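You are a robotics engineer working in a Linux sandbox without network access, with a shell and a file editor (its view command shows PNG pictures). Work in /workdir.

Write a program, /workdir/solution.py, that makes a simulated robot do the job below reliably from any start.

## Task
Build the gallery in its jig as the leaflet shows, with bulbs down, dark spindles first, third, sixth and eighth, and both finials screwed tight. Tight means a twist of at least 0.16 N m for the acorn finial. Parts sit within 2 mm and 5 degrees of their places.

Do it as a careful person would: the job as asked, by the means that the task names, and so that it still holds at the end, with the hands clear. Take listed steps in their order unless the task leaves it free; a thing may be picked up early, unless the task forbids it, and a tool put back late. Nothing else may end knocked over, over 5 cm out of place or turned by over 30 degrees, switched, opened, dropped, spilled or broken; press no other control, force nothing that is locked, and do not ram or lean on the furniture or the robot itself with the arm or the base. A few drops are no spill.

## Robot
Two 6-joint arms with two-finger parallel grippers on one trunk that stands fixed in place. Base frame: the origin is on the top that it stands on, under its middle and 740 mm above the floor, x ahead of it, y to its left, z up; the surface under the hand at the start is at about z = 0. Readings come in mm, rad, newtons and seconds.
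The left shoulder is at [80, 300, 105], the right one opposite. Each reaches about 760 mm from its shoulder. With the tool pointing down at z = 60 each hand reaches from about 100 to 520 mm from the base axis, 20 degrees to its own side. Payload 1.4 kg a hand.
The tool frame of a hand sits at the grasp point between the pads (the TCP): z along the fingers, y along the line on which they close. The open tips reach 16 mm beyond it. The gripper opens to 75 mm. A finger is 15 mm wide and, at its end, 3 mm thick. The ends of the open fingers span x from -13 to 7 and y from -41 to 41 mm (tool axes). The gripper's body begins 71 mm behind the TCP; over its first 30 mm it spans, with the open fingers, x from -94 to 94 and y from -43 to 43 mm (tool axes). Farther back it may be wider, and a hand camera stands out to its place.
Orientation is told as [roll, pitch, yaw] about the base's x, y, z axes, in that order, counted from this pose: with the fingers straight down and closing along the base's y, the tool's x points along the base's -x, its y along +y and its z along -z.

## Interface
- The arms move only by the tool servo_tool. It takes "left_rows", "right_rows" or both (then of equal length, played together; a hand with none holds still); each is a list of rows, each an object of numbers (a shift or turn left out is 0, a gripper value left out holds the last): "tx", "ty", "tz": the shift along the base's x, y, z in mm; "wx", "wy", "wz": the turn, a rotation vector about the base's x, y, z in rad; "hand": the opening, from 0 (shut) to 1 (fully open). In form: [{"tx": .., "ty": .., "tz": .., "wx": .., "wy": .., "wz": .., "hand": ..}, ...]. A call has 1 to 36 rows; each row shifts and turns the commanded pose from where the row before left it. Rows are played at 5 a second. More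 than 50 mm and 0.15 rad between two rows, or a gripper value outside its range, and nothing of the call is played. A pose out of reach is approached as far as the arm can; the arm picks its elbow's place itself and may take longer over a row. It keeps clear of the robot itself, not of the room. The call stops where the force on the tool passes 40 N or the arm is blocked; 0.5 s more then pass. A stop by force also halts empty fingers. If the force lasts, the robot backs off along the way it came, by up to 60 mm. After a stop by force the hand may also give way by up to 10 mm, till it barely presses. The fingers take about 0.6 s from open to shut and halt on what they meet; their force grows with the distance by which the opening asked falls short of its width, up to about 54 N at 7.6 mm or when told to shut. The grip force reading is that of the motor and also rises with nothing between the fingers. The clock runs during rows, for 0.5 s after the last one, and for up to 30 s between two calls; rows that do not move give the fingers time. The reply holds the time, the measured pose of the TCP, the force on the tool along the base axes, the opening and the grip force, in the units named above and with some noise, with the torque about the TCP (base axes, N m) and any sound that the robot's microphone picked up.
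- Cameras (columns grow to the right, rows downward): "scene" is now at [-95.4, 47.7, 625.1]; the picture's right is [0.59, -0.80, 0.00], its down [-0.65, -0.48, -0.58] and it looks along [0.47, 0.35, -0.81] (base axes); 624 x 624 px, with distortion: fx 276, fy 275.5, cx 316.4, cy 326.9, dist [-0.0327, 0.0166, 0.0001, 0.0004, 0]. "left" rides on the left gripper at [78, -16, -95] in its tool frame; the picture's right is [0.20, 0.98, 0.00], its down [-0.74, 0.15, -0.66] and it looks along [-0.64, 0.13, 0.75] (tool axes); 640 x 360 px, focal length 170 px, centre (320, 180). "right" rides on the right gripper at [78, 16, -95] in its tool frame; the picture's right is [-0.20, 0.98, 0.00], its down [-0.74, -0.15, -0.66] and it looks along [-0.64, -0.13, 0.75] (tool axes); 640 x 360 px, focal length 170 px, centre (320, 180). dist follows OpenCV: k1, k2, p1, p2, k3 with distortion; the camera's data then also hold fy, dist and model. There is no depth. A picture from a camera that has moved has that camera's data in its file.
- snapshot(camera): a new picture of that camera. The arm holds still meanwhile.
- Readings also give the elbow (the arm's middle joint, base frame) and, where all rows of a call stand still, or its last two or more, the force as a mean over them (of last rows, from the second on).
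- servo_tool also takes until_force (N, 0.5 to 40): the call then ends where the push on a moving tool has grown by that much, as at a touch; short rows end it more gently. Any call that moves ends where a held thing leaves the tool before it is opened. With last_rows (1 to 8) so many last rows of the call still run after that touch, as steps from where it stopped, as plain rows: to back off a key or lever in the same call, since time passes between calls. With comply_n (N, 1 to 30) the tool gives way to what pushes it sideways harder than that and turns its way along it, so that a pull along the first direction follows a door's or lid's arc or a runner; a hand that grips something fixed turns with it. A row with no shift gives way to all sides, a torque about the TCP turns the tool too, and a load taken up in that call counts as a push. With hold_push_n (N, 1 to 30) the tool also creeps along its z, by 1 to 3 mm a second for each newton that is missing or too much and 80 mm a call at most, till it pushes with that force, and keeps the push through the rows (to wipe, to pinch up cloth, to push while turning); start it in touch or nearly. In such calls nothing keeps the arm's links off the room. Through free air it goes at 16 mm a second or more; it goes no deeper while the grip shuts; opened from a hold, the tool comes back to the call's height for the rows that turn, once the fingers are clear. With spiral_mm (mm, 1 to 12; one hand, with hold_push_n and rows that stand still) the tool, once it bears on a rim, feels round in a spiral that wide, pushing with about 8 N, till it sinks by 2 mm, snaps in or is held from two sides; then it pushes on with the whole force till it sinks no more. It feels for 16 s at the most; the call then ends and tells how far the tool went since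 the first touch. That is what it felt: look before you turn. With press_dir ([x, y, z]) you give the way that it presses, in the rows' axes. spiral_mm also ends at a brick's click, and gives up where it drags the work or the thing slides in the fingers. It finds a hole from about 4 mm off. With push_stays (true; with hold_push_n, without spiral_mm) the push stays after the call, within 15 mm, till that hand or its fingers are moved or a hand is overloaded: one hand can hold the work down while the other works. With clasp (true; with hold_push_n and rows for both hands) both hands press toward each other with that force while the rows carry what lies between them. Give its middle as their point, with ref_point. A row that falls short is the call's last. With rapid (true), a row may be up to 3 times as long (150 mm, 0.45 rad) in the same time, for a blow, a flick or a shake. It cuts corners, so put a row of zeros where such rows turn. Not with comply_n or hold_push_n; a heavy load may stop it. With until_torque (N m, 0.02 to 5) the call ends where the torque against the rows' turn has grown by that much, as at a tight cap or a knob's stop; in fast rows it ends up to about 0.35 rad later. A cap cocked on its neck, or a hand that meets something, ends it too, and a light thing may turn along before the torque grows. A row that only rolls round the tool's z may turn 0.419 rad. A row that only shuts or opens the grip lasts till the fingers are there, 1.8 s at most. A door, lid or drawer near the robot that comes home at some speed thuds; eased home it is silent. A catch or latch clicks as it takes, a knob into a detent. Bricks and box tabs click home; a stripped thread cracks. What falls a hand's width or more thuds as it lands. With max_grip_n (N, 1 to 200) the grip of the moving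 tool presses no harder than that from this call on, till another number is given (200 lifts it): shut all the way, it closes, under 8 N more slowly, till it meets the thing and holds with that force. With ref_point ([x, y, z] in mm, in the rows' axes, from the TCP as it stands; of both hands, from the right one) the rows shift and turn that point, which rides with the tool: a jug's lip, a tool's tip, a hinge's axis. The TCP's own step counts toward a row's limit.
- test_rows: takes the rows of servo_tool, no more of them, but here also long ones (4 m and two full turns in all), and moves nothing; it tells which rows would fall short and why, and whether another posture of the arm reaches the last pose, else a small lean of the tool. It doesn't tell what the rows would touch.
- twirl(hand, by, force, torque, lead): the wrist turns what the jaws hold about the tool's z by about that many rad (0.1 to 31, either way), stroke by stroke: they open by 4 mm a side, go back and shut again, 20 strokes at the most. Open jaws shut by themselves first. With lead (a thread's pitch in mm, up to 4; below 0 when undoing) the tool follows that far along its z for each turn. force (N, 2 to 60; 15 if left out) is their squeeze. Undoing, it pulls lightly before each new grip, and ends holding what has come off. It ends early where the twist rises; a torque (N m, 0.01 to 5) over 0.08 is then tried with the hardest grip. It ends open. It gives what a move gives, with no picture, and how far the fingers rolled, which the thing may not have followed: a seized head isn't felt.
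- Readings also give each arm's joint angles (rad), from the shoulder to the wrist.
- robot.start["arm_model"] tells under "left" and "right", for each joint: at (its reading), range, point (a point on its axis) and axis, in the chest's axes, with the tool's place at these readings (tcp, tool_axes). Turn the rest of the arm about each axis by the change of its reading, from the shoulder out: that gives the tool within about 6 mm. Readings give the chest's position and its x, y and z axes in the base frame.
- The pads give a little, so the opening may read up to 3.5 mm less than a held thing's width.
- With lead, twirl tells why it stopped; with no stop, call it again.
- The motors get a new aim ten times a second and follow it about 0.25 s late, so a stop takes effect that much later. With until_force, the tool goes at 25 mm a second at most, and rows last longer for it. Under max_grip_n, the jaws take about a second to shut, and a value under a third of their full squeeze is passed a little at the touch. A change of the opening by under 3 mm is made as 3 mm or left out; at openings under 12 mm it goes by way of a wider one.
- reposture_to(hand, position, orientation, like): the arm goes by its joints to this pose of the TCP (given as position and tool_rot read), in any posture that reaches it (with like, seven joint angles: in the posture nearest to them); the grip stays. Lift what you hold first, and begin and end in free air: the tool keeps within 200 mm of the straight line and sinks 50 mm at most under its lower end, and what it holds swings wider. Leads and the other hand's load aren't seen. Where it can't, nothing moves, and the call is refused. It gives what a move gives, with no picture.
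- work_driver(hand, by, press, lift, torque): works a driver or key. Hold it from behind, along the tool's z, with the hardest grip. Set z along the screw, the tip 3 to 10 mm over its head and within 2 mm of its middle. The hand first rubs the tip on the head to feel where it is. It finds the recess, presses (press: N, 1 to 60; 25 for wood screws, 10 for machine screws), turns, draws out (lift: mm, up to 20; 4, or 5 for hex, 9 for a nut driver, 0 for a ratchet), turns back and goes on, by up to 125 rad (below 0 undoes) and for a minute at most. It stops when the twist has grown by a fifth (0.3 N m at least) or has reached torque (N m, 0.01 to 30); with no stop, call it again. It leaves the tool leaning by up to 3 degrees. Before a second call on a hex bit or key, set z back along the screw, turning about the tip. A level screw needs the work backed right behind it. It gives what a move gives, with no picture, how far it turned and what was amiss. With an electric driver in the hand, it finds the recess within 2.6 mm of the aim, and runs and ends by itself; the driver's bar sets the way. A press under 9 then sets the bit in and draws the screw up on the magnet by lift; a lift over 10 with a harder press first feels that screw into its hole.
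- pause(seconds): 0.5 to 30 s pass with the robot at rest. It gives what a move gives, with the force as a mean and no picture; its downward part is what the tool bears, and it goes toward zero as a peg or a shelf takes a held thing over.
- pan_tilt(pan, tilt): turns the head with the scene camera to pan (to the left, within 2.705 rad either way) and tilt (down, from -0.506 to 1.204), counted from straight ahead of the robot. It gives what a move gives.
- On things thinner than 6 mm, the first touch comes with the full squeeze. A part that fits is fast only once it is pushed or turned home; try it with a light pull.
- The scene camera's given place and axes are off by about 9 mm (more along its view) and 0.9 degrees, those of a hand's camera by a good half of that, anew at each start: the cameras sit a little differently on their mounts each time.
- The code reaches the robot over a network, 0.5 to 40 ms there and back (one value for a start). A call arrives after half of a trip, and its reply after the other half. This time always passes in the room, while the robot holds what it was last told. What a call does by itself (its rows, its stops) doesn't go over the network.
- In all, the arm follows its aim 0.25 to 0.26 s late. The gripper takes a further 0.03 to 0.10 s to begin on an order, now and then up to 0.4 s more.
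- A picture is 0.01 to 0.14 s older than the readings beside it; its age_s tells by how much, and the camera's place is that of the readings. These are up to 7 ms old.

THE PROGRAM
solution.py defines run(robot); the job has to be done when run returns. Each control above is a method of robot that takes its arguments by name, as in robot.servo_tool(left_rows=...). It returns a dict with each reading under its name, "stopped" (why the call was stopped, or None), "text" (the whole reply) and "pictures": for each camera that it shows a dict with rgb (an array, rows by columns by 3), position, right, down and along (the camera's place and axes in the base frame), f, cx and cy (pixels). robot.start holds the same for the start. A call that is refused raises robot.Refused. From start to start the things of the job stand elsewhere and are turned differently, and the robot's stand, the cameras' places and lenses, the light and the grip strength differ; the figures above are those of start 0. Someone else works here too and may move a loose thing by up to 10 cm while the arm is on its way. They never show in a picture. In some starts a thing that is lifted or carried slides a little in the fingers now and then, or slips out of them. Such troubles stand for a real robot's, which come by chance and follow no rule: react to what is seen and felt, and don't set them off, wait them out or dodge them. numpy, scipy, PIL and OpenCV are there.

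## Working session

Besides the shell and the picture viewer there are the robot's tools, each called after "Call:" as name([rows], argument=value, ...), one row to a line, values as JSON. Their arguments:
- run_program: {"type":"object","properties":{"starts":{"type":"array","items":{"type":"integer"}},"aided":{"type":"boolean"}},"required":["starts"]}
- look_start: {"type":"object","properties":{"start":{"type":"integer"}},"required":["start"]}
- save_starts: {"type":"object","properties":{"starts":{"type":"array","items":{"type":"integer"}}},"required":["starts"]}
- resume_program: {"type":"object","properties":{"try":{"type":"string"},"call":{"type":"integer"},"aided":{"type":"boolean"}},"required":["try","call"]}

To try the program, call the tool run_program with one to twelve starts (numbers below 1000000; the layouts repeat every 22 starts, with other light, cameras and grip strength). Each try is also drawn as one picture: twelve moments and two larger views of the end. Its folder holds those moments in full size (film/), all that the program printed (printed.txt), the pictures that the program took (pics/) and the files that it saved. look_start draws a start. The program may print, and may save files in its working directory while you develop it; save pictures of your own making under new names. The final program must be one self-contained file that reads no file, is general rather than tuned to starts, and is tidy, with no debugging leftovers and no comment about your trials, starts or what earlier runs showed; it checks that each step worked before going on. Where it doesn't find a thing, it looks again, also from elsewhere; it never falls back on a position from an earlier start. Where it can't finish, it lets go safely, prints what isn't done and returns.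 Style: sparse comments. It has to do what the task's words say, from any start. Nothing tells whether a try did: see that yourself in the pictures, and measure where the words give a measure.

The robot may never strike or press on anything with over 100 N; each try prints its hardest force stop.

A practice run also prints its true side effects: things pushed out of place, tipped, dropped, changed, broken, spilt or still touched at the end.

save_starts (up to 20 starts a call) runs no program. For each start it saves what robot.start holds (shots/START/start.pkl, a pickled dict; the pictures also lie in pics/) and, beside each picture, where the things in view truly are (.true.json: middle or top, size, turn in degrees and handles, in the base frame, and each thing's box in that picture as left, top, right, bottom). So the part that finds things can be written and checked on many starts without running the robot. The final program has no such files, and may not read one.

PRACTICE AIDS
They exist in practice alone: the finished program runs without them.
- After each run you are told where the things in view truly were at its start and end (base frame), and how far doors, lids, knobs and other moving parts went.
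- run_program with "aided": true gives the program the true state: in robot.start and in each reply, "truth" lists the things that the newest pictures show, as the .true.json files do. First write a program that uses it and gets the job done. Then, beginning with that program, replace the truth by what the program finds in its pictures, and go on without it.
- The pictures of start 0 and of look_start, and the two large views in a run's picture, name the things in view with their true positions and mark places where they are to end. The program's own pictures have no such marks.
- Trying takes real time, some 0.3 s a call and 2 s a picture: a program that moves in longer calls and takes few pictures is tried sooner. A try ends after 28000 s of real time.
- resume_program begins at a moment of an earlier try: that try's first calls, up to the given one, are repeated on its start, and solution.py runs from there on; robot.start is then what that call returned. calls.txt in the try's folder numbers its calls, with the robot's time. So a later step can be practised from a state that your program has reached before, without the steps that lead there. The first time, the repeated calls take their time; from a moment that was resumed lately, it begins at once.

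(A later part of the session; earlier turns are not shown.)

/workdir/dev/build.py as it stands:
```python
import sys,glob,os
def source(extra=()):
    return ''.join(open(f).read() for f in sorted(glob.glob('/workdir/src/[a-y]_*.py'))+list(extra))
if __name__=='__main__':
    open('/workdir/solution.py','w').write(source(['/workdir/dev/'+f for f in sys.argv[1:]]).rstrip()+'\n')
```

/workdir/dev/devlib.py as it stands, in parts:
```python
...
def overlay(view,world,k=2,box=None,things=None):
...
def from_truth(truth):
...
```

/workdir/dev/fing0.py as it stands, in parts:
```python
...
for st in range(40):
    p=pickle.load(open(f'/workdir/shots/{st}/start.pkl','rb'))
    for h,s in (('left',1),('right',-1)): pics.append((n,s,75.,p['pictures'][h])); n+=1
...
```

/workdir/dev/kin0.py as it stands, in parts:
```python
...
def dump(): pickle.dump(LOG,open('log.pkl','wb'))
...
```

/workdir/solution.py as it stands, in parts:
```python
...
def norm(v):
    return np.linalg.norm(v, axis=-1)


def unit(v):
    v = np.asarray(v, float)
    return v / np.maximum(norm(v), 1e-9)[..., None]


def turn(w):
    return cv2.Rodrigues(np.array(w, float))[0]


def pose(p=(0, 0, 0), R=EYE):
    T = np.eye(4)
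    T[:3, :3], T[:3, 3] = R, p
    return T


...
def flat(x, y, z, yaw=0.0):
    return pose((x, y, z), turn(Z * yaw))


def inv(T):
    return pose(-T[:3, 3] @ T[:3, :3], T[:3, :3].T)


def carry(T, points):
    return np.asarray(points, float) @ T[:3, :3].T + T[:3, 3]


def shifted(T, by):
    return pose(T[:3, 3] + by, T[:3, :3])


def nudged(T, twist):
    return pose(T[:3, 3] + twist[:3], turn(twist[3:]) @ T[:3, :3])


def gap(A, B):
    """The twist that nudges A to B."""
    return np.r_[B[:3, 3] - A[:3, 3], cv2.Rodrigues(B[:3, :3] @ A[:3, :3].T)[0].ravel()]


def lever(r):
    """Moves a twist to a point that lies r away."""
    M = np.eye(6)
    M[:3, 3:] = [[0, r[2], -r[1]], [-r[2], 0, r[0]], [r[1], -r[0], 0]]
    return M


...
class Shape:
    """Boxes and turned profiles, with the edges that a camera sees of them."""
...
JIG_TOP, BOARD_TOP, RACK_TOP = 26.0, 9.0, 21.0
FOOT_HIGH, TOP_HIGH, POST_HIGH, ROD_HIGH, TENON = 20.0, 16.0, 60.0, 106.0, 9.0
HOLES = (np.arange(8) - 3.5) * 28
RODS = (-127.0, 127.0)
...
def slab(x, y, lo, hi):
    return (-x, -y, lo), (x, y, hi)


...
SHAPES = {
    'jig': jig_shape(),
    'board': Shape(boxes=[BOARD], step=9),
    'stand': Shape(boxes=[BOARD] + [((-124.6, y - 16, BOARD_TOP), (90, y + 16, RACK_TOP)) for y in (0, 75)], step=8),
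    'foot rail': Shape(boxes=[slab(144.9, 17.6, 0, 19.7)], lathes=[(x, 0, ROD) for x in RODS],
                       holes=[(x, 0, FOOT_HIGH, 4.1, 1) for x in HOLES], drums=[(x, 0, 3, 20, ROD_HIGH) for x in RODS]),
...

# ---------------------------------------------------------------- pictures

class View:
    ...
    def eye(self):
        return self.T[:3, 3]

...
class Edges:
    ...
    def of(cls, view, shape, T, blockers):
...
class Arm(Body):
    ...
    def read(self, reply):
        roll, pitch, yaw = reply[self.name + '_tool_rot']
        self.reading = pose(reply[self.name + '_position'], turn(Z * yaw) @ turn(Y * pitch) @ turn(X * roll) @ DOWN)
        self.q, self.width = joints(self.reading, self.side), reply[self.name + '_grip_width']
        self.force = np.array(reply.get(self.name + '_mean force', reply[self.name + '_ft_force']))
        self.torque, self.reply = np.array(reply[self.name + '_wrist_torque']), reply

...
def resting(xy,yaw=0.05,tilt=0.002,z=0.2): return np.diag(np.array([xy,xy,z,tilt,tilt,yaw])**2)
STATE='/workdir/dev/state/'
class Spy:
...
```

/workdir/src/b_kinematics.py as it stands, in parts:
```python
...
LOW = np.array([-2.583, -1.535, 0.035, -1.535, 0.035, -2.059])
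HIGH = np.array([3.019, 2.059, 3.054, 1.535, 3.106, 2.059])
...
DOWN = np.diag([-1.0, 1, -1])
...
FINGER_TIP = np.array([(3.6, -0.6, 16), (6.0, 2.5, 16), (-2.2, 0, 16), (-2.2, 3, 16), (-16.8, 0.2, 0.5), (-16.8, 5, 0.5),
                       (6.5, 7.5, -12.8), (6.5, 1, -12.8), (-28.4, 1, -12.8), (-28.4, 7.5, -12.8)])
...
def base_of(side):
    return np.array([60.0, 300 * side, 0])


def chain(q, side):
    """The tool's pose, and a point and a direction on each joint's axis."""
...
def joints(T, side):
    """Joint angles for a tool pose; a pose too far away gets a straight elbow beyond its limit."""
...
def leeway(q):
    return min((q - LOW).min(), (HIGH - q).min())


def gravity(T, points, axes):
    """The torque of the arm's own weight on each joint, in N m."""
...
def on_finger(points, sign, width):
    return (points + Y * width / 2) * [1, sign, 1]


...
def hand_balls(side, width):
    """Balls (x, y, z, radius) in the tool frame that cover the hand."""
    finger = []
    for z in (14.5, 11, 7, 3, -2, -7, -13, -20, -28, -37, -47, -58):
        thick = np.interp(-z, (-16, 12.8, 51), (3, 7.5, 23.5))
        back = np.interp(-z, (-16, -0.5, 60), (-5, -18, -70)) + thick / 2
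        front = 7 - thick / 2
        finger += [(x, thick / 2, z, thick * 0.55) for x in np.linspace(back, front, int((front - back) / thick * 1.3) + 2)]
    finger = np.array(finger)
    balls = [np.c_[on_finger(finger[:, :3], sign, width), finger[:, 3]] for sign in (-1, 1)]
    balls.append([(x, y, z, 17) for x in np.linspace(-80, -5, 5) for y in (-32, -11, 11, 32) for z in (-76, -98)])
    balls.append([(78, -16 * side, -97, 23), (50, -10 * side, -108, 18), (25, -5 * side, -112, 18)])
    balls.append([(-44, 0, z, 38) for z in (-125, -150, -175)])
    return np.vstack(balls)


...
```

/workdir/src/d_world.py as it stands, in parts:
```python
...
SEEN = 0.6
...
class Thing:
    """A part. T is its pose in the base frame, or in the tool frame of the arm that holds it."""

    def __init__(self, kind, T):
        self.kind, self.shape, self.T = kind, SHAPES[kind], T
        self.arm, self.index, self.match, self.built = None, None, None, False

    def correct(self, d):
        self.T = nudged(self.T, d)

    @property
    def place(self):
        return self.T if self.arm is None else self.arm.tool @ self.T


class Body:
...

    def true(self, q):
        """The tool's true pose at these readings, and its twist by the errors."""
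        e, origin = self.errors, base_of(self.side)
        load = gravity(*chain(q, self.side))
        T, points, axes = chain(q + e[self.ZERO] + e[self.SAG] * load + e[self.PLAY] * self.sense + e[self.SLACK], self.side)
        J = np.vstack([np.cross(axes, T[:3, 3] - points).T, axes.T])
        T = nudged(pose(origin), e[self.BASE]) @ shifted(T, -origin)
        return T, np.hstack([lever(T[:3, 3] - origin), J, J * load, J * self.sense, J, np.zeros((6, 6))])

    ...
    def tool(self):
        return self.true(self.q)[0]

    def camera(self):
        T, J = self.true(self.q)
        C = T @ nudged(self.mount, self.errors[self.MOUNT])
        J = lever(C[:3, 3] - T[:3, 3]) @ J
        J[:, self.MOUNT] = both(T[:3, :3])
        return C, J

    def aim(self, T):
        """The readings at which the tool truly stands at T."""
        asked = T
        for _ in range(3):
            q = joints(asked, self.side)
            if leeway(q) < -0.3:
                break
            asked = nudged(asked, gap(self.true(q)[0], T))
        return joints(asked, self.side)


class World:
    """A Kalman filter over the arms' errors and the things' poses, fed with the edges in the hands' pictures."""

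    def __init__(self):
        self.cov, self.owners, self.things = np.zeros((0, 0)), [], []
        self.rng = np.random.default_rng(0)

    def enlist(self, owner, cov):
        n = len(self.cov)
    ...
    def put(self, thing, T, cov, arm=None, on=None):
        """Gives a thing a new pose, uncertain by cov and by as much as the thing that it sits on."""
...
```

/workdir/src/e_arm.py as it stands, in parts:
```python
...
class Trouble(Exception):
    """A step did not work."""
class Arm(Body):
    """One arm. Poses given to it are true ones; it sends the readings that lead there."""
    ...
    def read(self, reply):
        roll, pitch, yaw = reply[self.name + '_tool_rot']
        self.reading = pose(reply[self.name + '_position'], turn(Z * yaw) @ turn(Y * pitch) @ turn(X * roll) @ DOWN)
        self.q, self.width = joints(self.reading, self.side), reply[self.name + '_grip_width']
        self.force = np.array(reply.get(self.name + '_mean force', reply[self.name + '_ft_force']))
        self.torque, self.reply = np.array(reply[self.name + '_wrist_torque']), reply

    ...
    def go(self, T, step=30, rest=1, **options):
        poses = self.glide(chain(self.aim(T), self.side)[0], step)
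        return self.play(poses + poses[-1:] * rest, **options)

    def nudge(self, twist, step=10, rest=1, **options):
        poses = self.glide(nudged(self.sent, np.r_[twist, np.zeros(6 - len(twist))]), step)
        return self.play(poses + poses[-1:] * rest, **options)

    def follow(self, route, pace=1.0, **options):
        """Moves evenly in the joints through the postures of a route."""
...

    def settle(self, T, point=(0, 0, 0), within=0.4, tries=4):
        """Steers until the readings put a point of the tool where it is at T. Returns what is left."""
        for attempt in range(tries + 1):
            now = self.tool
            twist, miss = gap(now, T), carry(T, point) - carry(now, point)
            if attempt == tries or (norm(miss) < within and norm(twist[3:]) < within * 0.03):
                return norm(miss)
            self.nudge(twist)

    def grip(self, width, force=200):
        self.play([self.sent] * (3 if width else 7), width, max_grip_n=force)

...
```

```bash
cd /workdir/src
python - <<'EOF'
s=open('d_world.py').read()
a=s.index("    def true(self, q):"); b=s.index("    @property\n    def tool")
s=s[:a]+'''    def stand(self):
        """The true pose of the frame in which the arm is read."""
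        origin = base_of(self.side)
        return nudged(pose(origin), self.errors[self.BASE]) @ pose(-origin)

    def offsets(self, load):
        e = self.errors
        return e[self.ZERO] + e[self.SAG] * load + e[self.PLAY] * self.sense + e[self.SLACK]

    def true(self, q):
        """The tool's true pose at these readings, and its twist by the errors."""
        load = gravity(*chain(q + self.errors[self.ZERO], self.side))
        T, points, axes = chain(q + self.offsets(load), self.side)
        J = np.vstack([np.cross(axes, T[:3, 3] - points).T, axes.T])
        by_base = lever(T[:3, 3] - base_of(self.side))
        return self.stand() @ T, np.hstack([by_base, J, J * load, J * self.sense, J, np.zeros((6, 6))])

'''+s[b:]
a=s.index("        asked = T\n"); b=s.index("class World:")
s=s[:a]+'''        q = joints(inv(self.stand()) @ T, self.side)
        return q - self.offsets(gravity(*chain(q, self.side)))


'''+s[b:]
open('d_world.py','w').write(s)
s=open('e_arm.py').read()
a=s.index("    def settle("); b=s.index("    def grip(")
s=s[:a]+'''    def settle(self, T, within=0.8, tries=2):
        """Goes to T, and again with half of the miss allowed for where the joints stick."""
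        self.go(T, step=15)
        for _ in range(tries):
            miss = gap(self.tool, T)
            if norm(miss[:3]) < within:
                break
            self.nudge(miss / 2, rest=0)

'''+s[b:]
open('e_arm.py','w').write(s)
EOF
cat > f_planner.py <<'EOF'
# ---------------------------------------------------------------- planning

MAST = [(0, 0, 350, 22, 22, 350, 1), (0, 0, 15, 50, 50, 15, 1)]
PEDESTALS = [(60, y, 70, 52, 52, 70, 1) for y in (-300, 300)] + [(60, y, 2, 38, 103, 3, 0) for y in (-300, 300)]


class Room:
    """The solids that a hand has to keep clear of."""

    def __init__(self, placed):
        rows = [(np.eye(4), solid) for solid in MAST + PEDESTALS]
        rows += [(T, solid) for shape, T in placed for solid in shape.solids]
        self.centre = np.array([carry(T, solid[:3]) for T, solid in rows])
        self.axes = np.array([T[:3, :3] for T, _ in rows])
        self.half = np.array([solid[3:6] for _, solid in rows], float)
        self.round = np.array([solid[6] > 0 for _, solid in rows])

    def distances(self, points, among=slice(None)):
        v = np.abs((points - self.centre[among, None]) @ self.axes[among])
        drums = self.round[among]
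        v[drums, :, 0], v[drums, :, 1] = np.hypot(v[drums, :, 0], v[drums, :, 1]), -1e3
        v -= self.half[among, None]
        return norm(np.maximum(v, 0)) + np.minimum(v.max(2), 0)

    def clearance(self, points, radii=0.0, most=30):
        middle = (points.min(0) + points.max(0)) / 2
        near = self.distances(middle[None])[:, 0] < (norm(points - middle) + radii).max() + most
        least = min((points[:, 2] - radii).min(), most)
        return min(least, (self.distances(points, near) - radii).min()) if near.any() else least

    def hand_clearance(self, T, side, width):
        return min(self.clearance(carry(T, balls[:, :3]), balls[:, 3]) for balls in hand_balls(side, round(width)))


def raised(q, side, by, inward=0.0):
    """A posture with the hand higher up, leaning outward where the wrist can't keep it as it is."""
    T = chain(q, side)[0]
    out = unit((T[:3, 3] - base_of(side)) * [1, 1, 0])
    for back in inward + np.arange(0, 200, 20):
        up = joints(shifted(T, Z * by - out * back), side)
        if up[2] > 0.5:
            break
    return np.clip(up, LOW + 0.03, HIGH - 0.03)


def route(arm, room, goal, width, load):
    """Postures that lead to the goal with room to spare for hand, forearm and load (points), or None."""
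    start, side, stand, known = joints(arm.sent, arm.side), arm.side, arm.stand(), {}
    offsets = arm.offsets(gravity(*chain((start + goal) / 2, side)))

    def measure(q):
        T, points, axes = chain(q + offsets, side)
        T = stand @ T
        least = min(room.hand_clearance(T, side, width), room.clearance(*arm_balls(points, axes, side)))
        return T[:3, 3], least if load is None else min(least, room.clearance(carry(T, load)))

    def spare(a, b, floor):
        key = a.tobytes() + b.tobytes()
        if key not in known:
            known[key] = 0
            shares = np.linspace(0, 1, int(np.abs(b - a).max() / 0.045) + 3)
            for f in np.r_[shares[2::4], shares[::4], shares[1::2]]:
                p, clear = measure(a + (b - a) * f)
                wanted = min([20] + [there - 2 + 0.3 * max(norm(p - end) - 25, 0) for end, there in ends])
                known[key] = min(known[key], clear - wanted)
                if known[key] <= floor:
                    break
        return known[key]

    ends = [measure(start), measure(goal)]
    lifts = [(0, 0), (30, 0), (65, 0), (110, 0), (160, 0), (160, 120), (230, 60), (230, 200)]
    ups = [[raised(q, side, *lift) if lift[0] else q for lift in lifts] for q in (start, goal)]
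    best, most = None, -10
    for i, j in sorted(product(range(len(lifts)), repeat=2), key=lambda ij: sum(ij) + max(ij)):
        way = [ups[0][k] for k in sorted({0, min(i, 2), i})] + [ups[1][k] for k in sorted({0, min(j, 2), j})[::-1]]
        if all(spare(a, b, most) > most for a, b in zip(way, way[1:])):
            best, most = way[1:], min(spare(a, b, most) for a, b in zip(way, way[1:]))
        if most > -1:
            break
    return best


class Grip:
    """A way to hold a thing: the tool's pose in its frame, tilted in the fingers' plane, and the width there."""

    def __init__(self, height, width, tilt, pad, floor=-99.0, cost=0.0):
        R = turn(Y * -tilt) @ DOWN
        T = pose(Z * height - R @ (Z * pad), R)
        self.T = shifted(T, Z * max(0, floor - carry(T, FINGER_TIP)[:, 2].min()))
        self.width, self.tilt, self.cost = width, tilt, cost + 1.5 * abs(tilt - 0.1) ** 1.5


TILTS = np.radians(np.arange(-110, 111, 10))
STEEP = np.radians(np.arange(-30, 51, 10))
GRIPS = {
    'foot rail': [Grip(9, 36, t, 10, 3) for t in STEEP],
    'top rail': [Grip(8, 30, t, 10, 3) for t in STEEP],
    'spindle': [Grip(62, 14, t, 10) for t in STEEP],
    'post': [Grip(53, 24, t, 9) for t in TILTS],
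    'finial': [Grip(8, 28, t, 10, 2.5) for t in STEEP],
}
TURNS = {kind: [flat(0, 0, 0, a) for a in np.arange(0, 6.28, np.pi if 'rail' in kind else np.pi / 12)] for kind in GRIPS}


def approach(H):
    """The steepest way up that keeps a thing between the fingers."""
    return unit(Z - H[:3, 1] * H[2, 1])


def stance_for(arm, room, poses, width, rises, sight=None):
    """The best of these tool poses, each to be kept along a way up. Returns cost and number, or None."""
    back, side, ranked = inv(arm.stand()), arm.side, []
    offsets = arm.offsets(np.array([0, 8, 5, 1, 0, 0]))
    for k, H in enumerate(poses):
        q = joints(back @ H, side) - offsets
        room_left = leeway(q)
        if room_left > 0.04:
            room_left = min(room_left, leeway(joints(back @ shifted(H, approach(H) * rises[-1]), side) - offsets))
        if room_left > 0.04:
            ranked.append((0.2 * abs(q[5]) + 0.5 * abs(q[4] - np.pi / 2) + 0.08 / room_left + 0.1 / (q[2] - 0.3), k))
    best = None
    for cost, k in sorted(ranked):
        if best is not None and cost + 0.5 > best[0]:
            break
        H = poses[k]
        clear = min(room.hand_clearance(shifted(H, approach(H) * rise), side, width) for rise in rises)
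        if sight is not None:
            line = np.linspace(sight, carry(H, arm.mount[:3, 3]), 12)[2:]
            cost += 0.15 * max(0, 12 - room.clearance(line))
        if clear > 0.8 and (best is None or cost + 4 / clear < best[0]):
            best = cost + 4 / clear, k
    return best


EOF
python - <<'EOF'
s=open('/workdir/src/b_kinematics.py').read()
a=s.index("    balls = [np.c_[on_finger"); 
s=s[:a]+'''    fingers = np.vstack([np.c_[on_finger(finger[:, :3], sign, width), finger[:, 3]] for sign in (-1, 1)])
    body = [(x, y, z, 17) for x in np.linspace(-80, -5, 5) for y in (-32, -11, 11, 32) for z in (-76, -98)]
    body += [(78, -16 * side, -97, 23), (50, -10 * side, -108, 18), (25, -5 * side, -112, 18)]
    body += [(-44, 0, z, 38) for z in (-125, -150, -175)]
    return fingers, np.array(body, float)


def arm_balls(points, axes, side):
    links = [points[k] + (points[k + 1] - points[k]) * f for k in (2, 3) for f in (0, 0.25, 0.5, 0.75)]
    motor = [points[4] + side * axes[4] * d for d in (35, 65)]
    return np.array(links + motor), np.array([45] * 8 + [36] * 2)


'''
s=s.replace('"""Balls (x, y, z, radius) in the tool frame that cover the hand."""','"""Balls (x, y, z, radius) in the tool frame that cover the fingers and the body."""')
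open('/workdir/src/b_kinematics.py','w').write(s)
EOF
cat > h_hands.py <<'EOF'
# ---------------------------------------------------------------- taking and fitting

def resting(xy, yaw=0.02, tilt=0.002, z=0.2):
    return np.diag(np.array([xy, xy, z, tilt, tilt, yaw]) ** 2)


class Seat:
    """A thing's place on another one. The two first meet with the thing by entry above it."""

    def __init__(self, on, x, z, entry):
        self.on, self.local, self.entry = on, flat(x, 0, z), entry

    @property
    def T(self):
        return self.on.T @ self.local


class Hands:
    def __init__(self, robot):
        self.robot, self.world, self.fixtures = robot, World(), []
        self.arms = [Arm(robot, self.world, name) for name in ('left', 'right')]

    def room(self, *but):
        return Room([(t.shape, t.T) for t in self.world.things if t.arm is None and t not in but] + self.fixtures)

    def look(self, arm, fingers=False):
        return arm.look(fingers)

    def travel(self, arm, T, width=None):
        goal = arm.aim(T)
        load = None if arm.held is None else carry(arm.held.T, arm.held.shape.cloud[::2])
        way = route(arm, self.room(), goal, max(width or 0, arm.width), load) if leeway(goal) > 0 else None
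        if way is None:
            raise Trouble('no free way for the arm')
        if not arm.follow(way, width=width):
            raise Trouble('the arm was stopped on its way')

    def rise_over(self, thing, H):
        """How far the fingers have to rise from the grasp H to clear the thing."""
        near = carry(thing.place, thing.shape.cloud)
        near = near[norm((near - H[:3, 3])[:, :2]) < 50]
        return (near[:, 2].max() - carry(H, FINGER_TIP)[:, 2].min() + 8) / approach(H)[2]

    def to_take(self, arm, room, thing, grip):
        poses = [thing.T @ S @ grip.T for S in TURNS[thing.kind]]
        rise = self.rise_over(thing, poses[0])
        found = stance_for(arm, room, poses, grip.width + 13, (0, rise / 2, rise))
        return found and (found[0], inv(thing.T) @ poses[found[1]])

    def to_fit(self, arm, room, thing, seat, grasp, width):
        poses = [seat.T @ S @ grasp for S in TURNS[thing.kind]]
        top = seat.entry + 14
        found = stance_for(arm, room, poses, width + 7, (0, 15, top / 2, top), seat.T[:3, 3] + Z * seat.entry)
        return found and (found[0], TURNS[thing.kind][found[1]])

    def plan(self, thing, seat, arms):
        best, with_it, without = (np.inf,), self.room(), self.room(thing)
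        for grip, arm in product(sorted(GRIPS[thing.kind], key=lambda g: g.cost), arms):
            if grip.cost + 1.5 < best[0]:
                take = self.to_take(arm, with_it, thing, grip)
                fit = take and self.to_fit(arm, without, thing, seat, grip.T, grip.width)
                if fit and grip.cost + take[0] + fit[0] < best[0]:
                    best = grip.cost + take[0] + fit[0], arm, grip, take[1]
        if len(best) == 1:
            raise Trouble(f'no grasp for the {thing.kind}')
        return best

    def take(self, arm, thing, grip, grasp, lift):
        H = thing.T @ grasp
        rise = self.rise_over(thing, H)
        self.travel(arm, shifted(H, approach(H) * rise), grip.width + 13)
        self.look(arm)
        if (thing.match or 0) < SEEN:
            raise Trouble(f'the {thing.kind} is not where it was')
        H = thing.T @ grasp
        if norm(gap(arm.tool, shifted(H, approach(H) * rise))[:3]) > 2.5:
            arm.go(shifted(H, approach(H) * rise))
        arm.go(shifted(H, approach(H) * 1.5), step=12)
        self.look(arm)
        arm.settle(thing.T @ grasp)
        before = arm.tool
        arm.grip(0)
        if abs(arm.width - grip.width + 1.2) > 3:
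            raise Trouble(f'the fingers missed the {thing.kind}')
        ideal = inv(grasp)
        T = nudged(ideal, gap(ideal, inv(before) @ thing.T) * [1, 0, 1, 0, 1, 0])
        self.world.put(thing, T, np.diag(np.array([0.7, 0.4, 0.6, 0.01, 0.012, 0.01]) ** 2), arm=arm)
        arm.held = thing
        arm.nudge(Z * lift, step=10, rest=0)

    def fit(self, arm, thing, seat, grip):
        found = self.to_fit(arm, self.room(), thing, seat, inv(thing.T), grip.width)
        if not found:
            raise Trouble(f'the {thing.kind} is held badly')
        seat.local = seat.local @ found[1]

        def over(height, aside=(0, 0, 0)):
            return shifted(seat.T, Z * height + aside) @ inv(thing.T)

        def miss():
            return gap(seat.T, thing.place)[:3]

        self.travel(arm, over(seat.entry + 12))
        self.look(arm)
        aside = np.zeros(3)
        for attempt in range(10):
            arm.go(over(seat.entry + 2.5, aside), step=8)
            if attempt % 2 == 0:
                self.look(arm)
            before = miss()
            arm.go(over(seat.entry - 5, aside), step=2.5)
            print('   attempt', attempt, before - Z * seat.entry, miss() - Z * seat.entry, arm.force)
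            if miss()[2] < seat.entry - 3:
                break
            aside = (aside - miss() / 2) * [1, 1, 0]
        else:
            raise Trouble(f'the {thing.kind} does not go in')
        return over, miss

    def let_go(self, arm, thing, T, cov, width, on=None):
        H = arm.tool
        rise = self.rise_over(thing, H)
        arm.grip(width)
        arm.held = None
        self.world.put(thing, T, cov, on=on)
        arm.nudge(approach(H) * rise, step=12)


EOF
cd /workdir; cat > dev/exp_base.py <<'EOF'
class Spy:
    def __init__(s,robot): s._r=robot; s.start=robot.start; s.Refused=robot.Refused; s.n=0; s.truth=robot.start.get('truth'); s.t=0
    def __getattr__(s,name):
        if name.startswith('_'): raise AttributeError(name)
        f=getattr(s._r,name)
        def call(**k):
            r=f(**k); s.n+=1; s.t=r.get('time',s.t)
            if 'truth' in r: s.truth=r['truth']
            if r.get('stopped'): print('  [%d] stopped:'%s.n,r['stopped'])
            elif 'out of reach' in r['text']: print('  [%d] out of reach'%s.n)
            for l in r['text'].split('\n'):
                if any(w in l for w in('sound','heard','click','thud','crack','microphone')): print('  [%d]'%s.n,l)
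            return r
        return call
class Pk(pickle.Pickler):
    def persistent_id(s,o):
        if isinstance(o,Spy): return ('spy',)
        if isinstance(o,View): return ('none',)
        if isinstance(o,Shape):
            for k,v in SHAPES.items():
                if v is o: return ('shape',k)
        if isinstance(o,type) and globals().get(o.__name__) is o and o.__module__==Spy.__module__: return ('cls',o.__name__)
class Up(pickle.Unpickler):
    def persistent_load(s,p): return s.spy if p[0]=='spy' else None if p[0]=='none' else SHAPES[p[1]] if p[0]=='shape' else globals()[p[1]]
def save(job,name):
    with open(name+'.pkl','wb') as f: Pk(f).dump((job.robot.n,job))
    print('CHECKPOINT',name,'call',job.robot.n,'t',job.robot.t)
def restore(robot,path):
    u=Up(open(path,'rb')); u.spy=Spy(robot); u.spy.n,job=u.load()
    for a in job.arms:
        if robot is not None and a.name+'_position' in robot.start: a.read(robot.start)
    return job
NL=[0]
def dev_look(s,a,fingers=False):
    C0=a.camera()[0]; h0=a.held and a.held.T; v=a.look(fingers); NL[0]+=1
    print('look %d [%d] t%.0f'%(NL[0],s.robot.n,s.robot.t),(gap(C0,v.T)*[1,1,1,1e3,1e3,1e3]).round(1),' '.join('%s%s%.0f'%('*'*(t is a.held),t.kind[:2],t.match*100) for t in s.world.things if t.match is not None),'' if a.held is None else (gap(h0,a.held.T)*[1,1,1,1e3,1e3,1e3]).round(1))
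    cv2.imwrite('ov%03d.jpg'%NL[0],overlay(v,s.world)[...,::-1]); return v
Hands.look=dev_look
def timed(f):
    def g(*a,**k):
        t=time.process_time(); r=f(*a,**k); t=time.process_time()-t
        if t>1.5: print('   slow',f.__name__,'%.1f'%t)
        return r
    return g
route=timed(route)
def get(job,kind): return [t for t in job.world.things if t.kind==kind]
def tell(job,word):
    for t in job.robot.truth or []:
        if word in t['name']: print('   truth',t['name'],t['centre'],t.get('yaw'),t.get('tilt'))
def say(a,tag): print('  ',tag,'tool',a.tool[:3,3],'lag',gap(a.sent,a.reading)[:3],'F',a.force,'M',a.torque,'w',a.width,a.reply[a.name+'_grasp_force'])
def stance(side,az,r,z,tilt,roll=0.):
    return pose(base_of(side)+turn(Z*az)@X*r+Z*z,turn(Z*az)@turn(Y*-tilt)@turn(Z*roll)@DOWN)
def survey(J):
    a=J.arms[0]; w=J.world; seen=set()
    def add():
        for t in J.robot.truth:
            if 'leaflet' in t['name']: J.fixtures=[(Shape(boxes=[slab(210,96,0,265)]),flat(*t['centre'][:2],0,np.radians(t['yaw'])))]
        for k,T,n in from_truth(J.robot.truth):
            key=(n,round(T[0,3]/5),round(T[1,3]/5))
            if key in seen: continue
            seen.add(key); big=k in('jig','board','stand','foot rail','top rail')
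            w.add(k,T,resting(4,.02 if big else 1e-4,.001 if big else .01)).label=n
    add(); a.follow([joints(stance(1,0,280,210,.35),1)])
    for az,roll,wd in ((0,0,75),(-.9,-.8,30),(-.6,1.,75),(.5,-1,50),(1.1,.6,75)):
        a.follow([joints(stance(1,az,280,210,.35,roll),1)],width=wd); J.look(a,fingers=True); add()
EOF
cat > dev/exp4.py <<'EOF'
def place(J,t,seat,cov,lift=20):
    t0=time.process_time(); cost,a,grip,grasp=J.plan(t,seat,J.arms[:1]); print('PLAN',t.kind,'%.2f'%cost,'tilt %.0f'%np.degrees(grip.tilt),'%.1fs'%(time.process_time()-t0))
    J.take(a,t,grip,grasp,lift); say(a,'taken'); over,miss=J.fit(a,t,seat,grip)
    if seat.entry>20:
        a.go(over(5),step=6,until_force=12); say(a,'nearly'); print(miss())
    a.go(over(-2.5),step=3); say(a,'home'); print('   miss',miss())
    J.let_go(a,t,seat.T,cov,grip.width+7,seat.on); J.look(a); print('   off',gap(seat.T,t.T)*[1,1,1,1e3,1e3,1e3])
def run(robot):
    J=Hands(Spy(robot)); survey(J); foot,jig=get(J,'foot rail')[0],get(J,'jig')[0]
    place(J,foot,Seat(jig,0,JIG_TOP,9),resting(.6,.005)); save(J,'foot')
    pools={c:[t for t in get(J,'spindle') if c in t.label] for c in('dark','pale')}
    for k,x in enumerate(HOLES):
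        place(J,pools['dark' if k in(0,2,5,7) else 'pale'].pop(),Seat(foot,x,FOOT_HIGH-TENON,TENON),resting(.4,1e-4,.02))
    save(J,'spindles')
    for t,x in zip(get(J,'post'),RODS):
        place(J,t,Seat(foot,x,FOOT_HIGH,ROD_HIGH-FOOT_HIGH),resting(.4,1e-4,.01))
    save(J,'posts')
EOF
python dev/build.py devlib.py exp_base.py exp4.py; python -c "exec(open('solution.py').read())"
```

```text
(no output)
```

```bash
cd /workdir; cat > dev/mock.py <<'EOF'
import sys,json,glob; sys.path.insert(0,'/workdir/dev')
def layout(st):
    T={}
    for k in (st%22,st%22+22):
      for f in glob.glob(f'/workdir/shots/{k}/pics/*.true.json'):
        J=json.load(open(f))
        for t in (J if isinstance(J,list) else J['things']):
            if 'yaw' in t: T[(t['name'],round(t['centre'][0]/30),round(t['centre'][1]/30))]=t
    return list(T.values())
class Mock:
    class Refused(Exception): pass
    def __init__(s,st):
        d=pickle.load(open(f'/workdir/shots/{st}/start.pkl','rb')); s.truth=layout(st); s.t=0; s.w={'left':75.,'right':75.}; s.T={}; s.stop=0
        for h in s.w:
            r,p,y=d[h+'_tool_rot']; s.T[h]=pose(d[h+'_position'],turn(Z*y)@turn(Y*p)@turn(X*r)@DOWN)
        s.start=s.reply(); s.start['pictures']=d['pictures']
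    def reply(s):
        from scipy.spatial.transform import Rotation as Ro
        r=dict(stopped=None,text='',time=s.t,truth=s.truth)
        for h in s.w:
            r.update({h+'_position':s.T[h][:3,3].tolist(),h+'_tool_rot':Ro.from_matrix(s.T[h][:3,:3]@DOWN).as_euler('xyz').tolist(),h+'_grip_width':s.w[h],h+'_ft_force':[0,0,0],h+'_wrist_torque':[0,0,0],h+'_grasp_force':0})
        return r
    def servo_tool(s,left_rows=None,right_rows=None,**k):
        for h,rows in(('left',left_rows),('right',right_rows)):
            for r in rows or []:
                d=np.array([r.get(x,0) for x in('tx','ty','tz','wx','wy','wz')]); assert norm(d[:3])<=50 and (norm(d[3:])<=.15 or k.get('rapid') or norm(unit(d[3:])-s.T[h][:3,2]*np.sign(d[3:]@s.T[h][:3,2]))<1e-3),d
                s.T[h]=nudged(s.T[h],d); s.t+=.2; q=joints(s.T[h],1 if h=='left' else -1)
                if leeway(q)<-.02: print('MOCK out of reach',h,q)
                if 'hand' in r: s.w[h]=r['hand']*75 if r['hand']>0 else s.stop
        s.t+=.5; return s.reply()
    def snapshot(s,camera): return dict(text='',pictures=s.start['pictures'])
def mockify():
    def look(s,a,fingers=False):
        NL[0]+=1
        for t in s.world.things: t.match=1
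    Hands.look=look; take=Hands.take
    def tk(s,arm,thing,grip,*a,**k): s.robot._r.stop=grip.width-1; return take(s,arm,thing,grip,*a,**k)
    Hands.take=tk
if __name__=='__main__':
    import os; os.makedirs('/tmp/mock',exist_ok=True); os.chdir('/tmp/mock')
    exec(open('/workdir/solution.py').read()); mockify()
    for st in sys.argv[1:]:
        print('=====',st); m=Mock(int(st)); run(m); print('time',m.t,'looks',NL[0])
EOF
time python dev/mock.py 13 2>&1 | grep -v -E "^   (taken|home|attempt|miss|off)" | tail -40
```

```text
===== 13
PLAN foot rail 3.06 tilt 0 0.0s
CHECKPOINT foot call 17 t 34.69999999999996
PLAN spindle 2.26 tilt 20 0.1s
PLAN spindle 2.23 tilt 20 0.1s
PLAN spindle 2.13 tilt 10 0.1s
PLAN spindle 2.12 tilt 20 0.1s
PLAN spindle 2.17 tilt 10 0.1s
PLAN spindle 2.14 tilt 10 0.1s
PLAN spindle 2.18 tilt 10 0.1s
PLAN spindle 2.42 tilt 20 0.2s
CHECKPOINT spindles call 105 t 180.09999999999883
PLAN post 2.61 tilt 20 0.1s
   nearly tool [333.43 205.7  112.44] lag [0. 0. 0.] F [0 0 0] M [0 0 0] w 23 0
[-0.02  0.    4.99]
PLAN post 2.40 tilt 20 0.1s
   nearly tool [333.43 454.3  112.44] lag [0. 0. 0.] F [0 0 0] M [0 0 0] w 23 0
[-0.02 -0.01  4.99]
CHECKPOINT posts call 129 t 222.6999999999971
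time 222.6999999999971 looks 60
real	0m3.152s
user	0m3.202s
sys	0m0.073s
```

Call:
run_program(starts=[13,3], aided=true)

```text
start 13: the program ran to its end; ended at 306 s after 242 calls; force stops 0; side effects: none; picture: runs/010_start13/film.png
truly, at the start (base frame, mm): gallery jig middle [335.0, 330.0, 18.0], turned -90.0 degrees; gallery foot rail middle [335.0, 550.0, 62.0], turned 0.0 degrees; gallery top rail middle [384.0, 638.0, 17.0], turned 177.0 degrees; end post middle [245.0, 750.0, 39.0], turned 179.0 degrees; end post middle [347.0, 697.0, 39.0], turned -173.0 degrees; dark spindle middle [235.0, 90.0, 51.0], turned -90.0 degrees; dark spindle middle [290.0, 90.0, 51.0], turned -90.0 degrees; dark spindle middle [345.0, 90.0, 51.0], turned -90.0 degrees; dark spindle middle [400.0, 90.0, 51.0], turned -90.0 degrees; pale spindle middle [235.0, 15.0, 51.0], turned -90.0 degrees; pale spindle middle [290.0, 15.0, 51.0], turned -90.0 degrees; pale spindle middle [345.0, 15.0, 51.0], turned -90.0 degrees; pale spindle middle [400.0, 15.0, 51.0], turned -90.0 degrees; acorn finial middle [439.0, 734.0, 25.0], turned 87.0 degrees; acorn finial middle [490.0, 764.0, 25.0], turned 111.0 degrees; gallery leaflet middle [625.0, 330.0, 133.0], turned -90.0 degrees
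truly, at the end (base frame, mm): gallery jig middle [335.0, 330.0, 18.0], turned -90.0 degrees; gallery foot rail middle [335.0, 328.0, 84.0], turned 90.0 degrees; gallery top rail middle [384.0, 638.0, 17.0], turned 177.0 degrees; end post middle [336.0, 202.0, 85.0], turned 52.0 degrees; end post middle [334.0, 455.0, 77.0], turned -165.0 degrees; dark spindle middle [402.0, 477.0, 36.0], turned 92.0 degrees; dark spindle middle [335.0, 370.0, 79.0], turned -40.0 degrees; dark spindle middle [246.0, 289.0, 33.0], turned -61.0 degrees; dark spindle middle [400.0, 266.0, 35.0], turned -115.0 degrees; pale spindle middle [335.0, 393.0, 81.0], turned -76.0 degrees; pale spindle middle [335.0, 342.0, 80.0], turned -31.0 degrees; pale spindle middle [336.0, 314.0, 81.0], turned -61.0 degrees; pale spindle middle [375.0, 302.0, 38.0], turned -36.0 degrees; acorn finial middle [439.0, 734.0, 25.0], turned 87.0 degrees; acorn finial middle [490.0, 764.0, 25.0], turned 111.0 degrees; left gallery parts board middle [335.0, 645.0, 5.0], turned -90.0 degrees
] ji96 fo51 *po71 sp27 sp9 sp10 st97 [ 0.7  0.3  0.1  3.9  3.5 -1.4]
look 57 [202] t255 [ 0.1  0.   0.5 -2.5 -4.7  1.9] ji91 fo49 *po72 sp43 sp12 sp9 st96 [ 0.1  0.   0.   0.1  2.1 -0. ]
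   attempt 0 [0.36 0.55 8.5 ] [-0.09 -0.16  3.56] [-4.1  1.6 22.6]
   attempt 1 [ 0.28 -0.68  8.23] [-0.26 -0.77  3.06] [-5.3  3.3 23. ]
look 58 [207] t260 [ 0.1  0.5  0.5 -1.2 -3.3  2.8] ji95 fo52 *po71 sp12 sp11 st96 [ 0.   0.   0.  -0.3  1.   0.1]
   attempt 2 [ 1.43 -0.22  8.43] [0.82 0.17 3.62] [-4.   2.  24.2]
   attempt 3 [ 1.49 -0.2   8.5 ] [0.88 0.26 3.27] [-3.3  1.9 24.8]
look 59 [212] t265 [ 0.1 -0.2  0.5 -1.3 -0.3 -0.3] ji93 fo47 *po74 sp12 sp8 st96 [ 0.   0.   0.  -0.3  0.8  0.1]
   attempt 4 [ 1.92 -0.29  8.62] [ 2.03 -0.29 -4.26] [ 0.3 -0.2  2. ]
   nearly tool [318.88 205.96 116.12] lag [ 1.54 -2.6   4.84] F [ 1.7  1.2 10.7] M [-0.06  0.33 -0.03] w 21.3 50.5
[ 1.5  -2.5   9.12]
   home tool [318.49 206.9  112.77] lag [ 1.02 -1.46  8.57] F [-1.9  2.1 22.6] M [ 0.06  0.56 -0.01] w 21.6 51.2
   miss [ 1.85 -1.83  5.82]
look 60 [218] t275 [ 0.1  0.3 -0.1  1.6  2.   2.5] ji77 fo47 po35 sp13 sp14 sp10 st95 
   off [ 0.   -0.    0.   -0.   -0.    0.05]
PLAN post 2.24 tilt 20 0.1s
look 61 [220] t280 [ 1.1 -0.4 -0.2 -0.2 -1.   1.3] to86 po86 fi100 fi97 bo100 
look 62 [223] t282 [ 1.  -0.5 -0.5 -1.2  0.3 -0.2] to88 po79 fi100 fi100 bo100 
   taken tool [328.67 698.72  91.85] lag [ 0.1  -0.97  0.3 ] F [ 0.6  0.9 -0.2] M [ 0.01  0.   -0.03] w 22.9 51.3
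look 63 [229] t290 [-0.1  0.1  0.1  0.8  0.2  0.8] ji78 fo78 to87 *po69 sp30 sp19 fi75 bo99 [ 1.   0.   0.3 -2.   1.8  0.7]
look 64 [231] t291 [ 0.1  0.3 -0.4 -0.5  1.3  2.4] ji87 fo85 to88 *po72 sp39 sp14 fi81 bo99 [ 0.   0.   0.   0.3  0.9 -0.1]
   attempt 0 [-1.8  -2.51  1.89] [-0.95 -2.4  -0.5 ] [-1.4  0.7 12.5]
   attempt 1 [ 0.2  -0.72  3.39] [ 0.02 -1.04 -0.28] [-1.3 -1.9 10.1]
look 65 [236] t296 [ 0.1 -0.3  0.   0.3 -1.5 -1.7] ji81 fo84 to87 *po69 sp39 sp25 fi69 bo99 [ 0.  -0.   0.   0.4  1.  -0.1]
   attempt 2 [ 1.57 -0.14  2.95] [-0.36  0.51 -4.64] [4.5 1.6 2.9]
   nearly tool [316.79 456.88 115.98] lag [-0.75 -1.29  2.8 ] F [3.2 0.2 2.6] M [-0.02  0.02  0.05] w 22.9 51.2
[-0.99 -1.3   7.74]
   home tool [317.07 455.98 109.11] lag [-0.58 -2.    3.31] F [1.7 1.4 6.4] M [-0.14  0.11 -0.02] w 22.9 51.3
   miss [-0.65 -2.08  0.86]
look 66 [242] t306 [ 0.3 -0.3  0.2 -1.2 -1.6  0.2] ji73 fo81 to91 po75 sp40 sp44 sp26 fi81 fi97 bo99 
   off [ -0.01  -0.1    0.04 -11.69  -7.89  -0.07]
CHECKPOINT posts call 242 t 305.8

start 3: the program ran to its end; ended at 298 s after 227 calls; force stops 0; side effects: none; picture: runs/010_start3/film.png
truly, at the start (base frame, mm): gallery jig middle [235.0, 330.0, 18.0], turned -90.0 degrees; gallery foot rail middle [235.0, 550.0, 62.0], turned 0.0 degrees; gallery top rail middle [235.0, 625.0, 17.0], turned 0.0 degrees; end post middle [106.0, 746.0, 39.0], turned -26.0 degrees; end post middle [205.0, 762.0, 39.0], turned -96.0 degrees; dark spindle middle [148.0, 89.0, 51.0], turned -90.0 degrees; dark spindle middle [203.0, 88.0, 51.0], turned -90.0 degrees; dark spindle middle [258.0, 88.0, 51.0], turned -90.0 degrees; dark spindle middle [313.0, 88.0, 51.0], turned -90.0 degrees; pale spindle middle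 [147.0, 14.0, 51.0], turned -90.0 degrees; pale spindle middle [202.0, 13.0, 51.0], turned -90.0 degrees; pale spindle middle [257.0, 13.0, 51.0], turned -90.0 degrees; pale spindle middle [312.0, 13.0, 51.0], turned -90.0 degrees; acorn finial middle [349.0, 750.0, 25.0], turned -46.0 degrees; acorn finial middle [388.0, 677.0, 25.0], turned 133.0 degrees; gallery leaflet middle [525.0, 330.0, 133.0], turned -90.0 degrees
truly, at the end (base frame, mm): gallery jig middle [235.0, 330.0, 18.0], turned -90.0 degrees; gallery foot rail middle [235.0, 330.0, 79.0], turned 90.0 degrees; gallery top rail middle [235.0, 625.0, 17.0], turned 0.0 degrees; end post middle [234.0, 204.0, 76.0], turned -172.0 degrees; end post middle [235.0, 457.0, 76.0], turned -97.0 degrees; dark spindle middle [235.0, 428.0, 76.0], turned -32.0 degrees; dark spindle middle [235.0, 372.0, 76.0], turned -53.0 degrees; dark spindle middle [235.0, 289.0, 76.0], turned -43.0 degrees; dark spindle middle [407.0, 310.0, 8.0], turned 173.0 degrees; pale spindle middle [412.0, 450.0, 8.0], turned -136.0 degrees; pale spindle middle [235.0, 344.0, 76.0], turned -23.0 degrees; pale spindle middle [235.0, 316.0, 76.0], turned -62.0 degrees; pale spindle middle [235.0, 260.0, 76.0], turned -47.0 degrees; acorn finial middle [349.0, 750.0, 25.0], turned -46.0 degrees; left gallery parts board middle [235.0, 645.0, 5.0], turned -90.0 degrees; gallery leaflet middle [525.0, 330.0, 133.0], turned -90.0 degrees
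246 [ 0.4 -1.2 -0.4 -0.3  0.6 -3.7] ji91 fo85 *po78 sp86 sp25 sp90 st98 [-0.1  0.3 -0.1 -3.3  8.7  1.2]
look 56 [194] t247 [ 0.1 -0.2  0.2  0.6  0.1  0.3] ji96 fo84 *po80 sp92 sp26 sp92 st97 [ 0.2  0.   0.   0.1  4.7 -0.1]
   attempt 0 [-0.84  1.6   1.93] [-1.17  0.97 -1.57] [-0.5  1.7 14.8]
   attempt 1 [ 0.59 -0.42  2.8 ] [-0.41  0.94 -4.38] [ 1.6 -1.1  3.1]
  [198] stopped: stopped in row 3 (left hand): the force on the tool changed by as much as was asked; the commanded pose now lies on the row's line, as far along as the tool got
   nearly tool [232.78 209.07 182.4 ] lag [0. 0. 0.] F [-1.1  1.  -2.4] M [-0.01 -0.01 -0.01] w 21.2 57.8
[ 0.23 -0.05 74.89]
   home tool [232.49 209.53 107.35] lag [-0.46  0.22  2.25] F [0.9 1.5 7. ] M [0.11 0.04 0.01] w 21.2 58.3
   miss [-0.58  0.76 -0.2 ]
look 57 [202] t262 [ 0.  -0.7 -0.1 -1.7 -0.5  1.6] ji96 fo78 po71 sp90 sp25 sp94 sp91 st97 
   off [-0.02 -0.05 -0.02 -1.77 -6.13  0.  ]
PLAN post 2.33 tilt 20 0.1s
look 58 [204] t267 [ 0.1  0.  -0.6 -0.8  2.5  2. ] po85 fi100 fi64 bo72 
look 59 [206] t269 [ 0.2 -0.2 -0.  -0.5 -0.2 -1.9] po85 fi89 fi82 bo75 
   taken tool [201.34 764.41  92.8 ] lag [1.62 1.5  1.67] F [-1.8 -6.7 -2.7] M [ 0.01 -0.01 -0.04] w 21.4 58.2
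look 60 [212] t277 [ 0.2 -0.4 -0.1  0.7  0.5  1.4] ji95 fo90 to99 *po69 sp82 sp19 fi88 bo100 [ 1.5 -0.   0.8 -8.6 -8.5  3. ]
look 61 [214] t278 [ 0.4 -0.5 -0.3  0.9 -0.7 -2.5] ji98 fo95 to97 *po71 sp84 sp25 fi80 fi79 bo100 [ 0.   0.   0.1 -0.4  0.8  0.1]
   attempt 0 [ 1.99 -1.82  2.81] [ 2.28 -0.63  0.29] [-0.7 -1.8 17.9]
   attempt 1 [1.66 0.26 1.75] [2.17 0.4  0.16] [-0.4 -1.4 17.5]
look 62 [219] t283 [ 0.3 -0.6  0.   0.1  0.1 -2.7] ji98 fo97 to99 *po77 sp83 sp18 fi69 fi80 bo100 [ 0.2 -0.  -0.1 -0.6  2.1  0.2]
   attempt 2 [ 1.79 -0.39  1.87] [ 1.35 -0.04  0.43] [-0.5 -2.2 17.9]
   attempt 3 [-0.02  0.24  2.5 ] [-0.92  0.2  -4.77] [2.9 1.1 2. ]
  [223] stopped: stopped in row 3 (left hand): the force on the tool changed by as much as was asked; the commanded pose now lies on the row's line, as far along as the tool got
   nearly tool [231.1  459.62 186.42] lag [0. 0. 0.] F [-1.9 -1.7 -0.5] M [ 0.03 -0.03  0.  ] w 21.2 58.1
[-0.59  0.61 77.72]
   home tool [230.57 457.35 109.38] lag [-1.53 -1.76  3.19] F [-1.6 -1.5 17.8] M [ 0.02  0.09 -0.01] w 21.2 58.0
   miss [-1.72 -1.7   0.66]
look 63 [227] t298 [ 0.  -0.8 -0.   0.9  0.1  0.7] ji99 fo81 to97 po93 sp93 sp74 sp27 fi88 bo98 
   off [ 0.2  -0.05  0.02 -2.8  -2.14  0.  ]
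CHECKPOINT posts call 227 t 297.6
```

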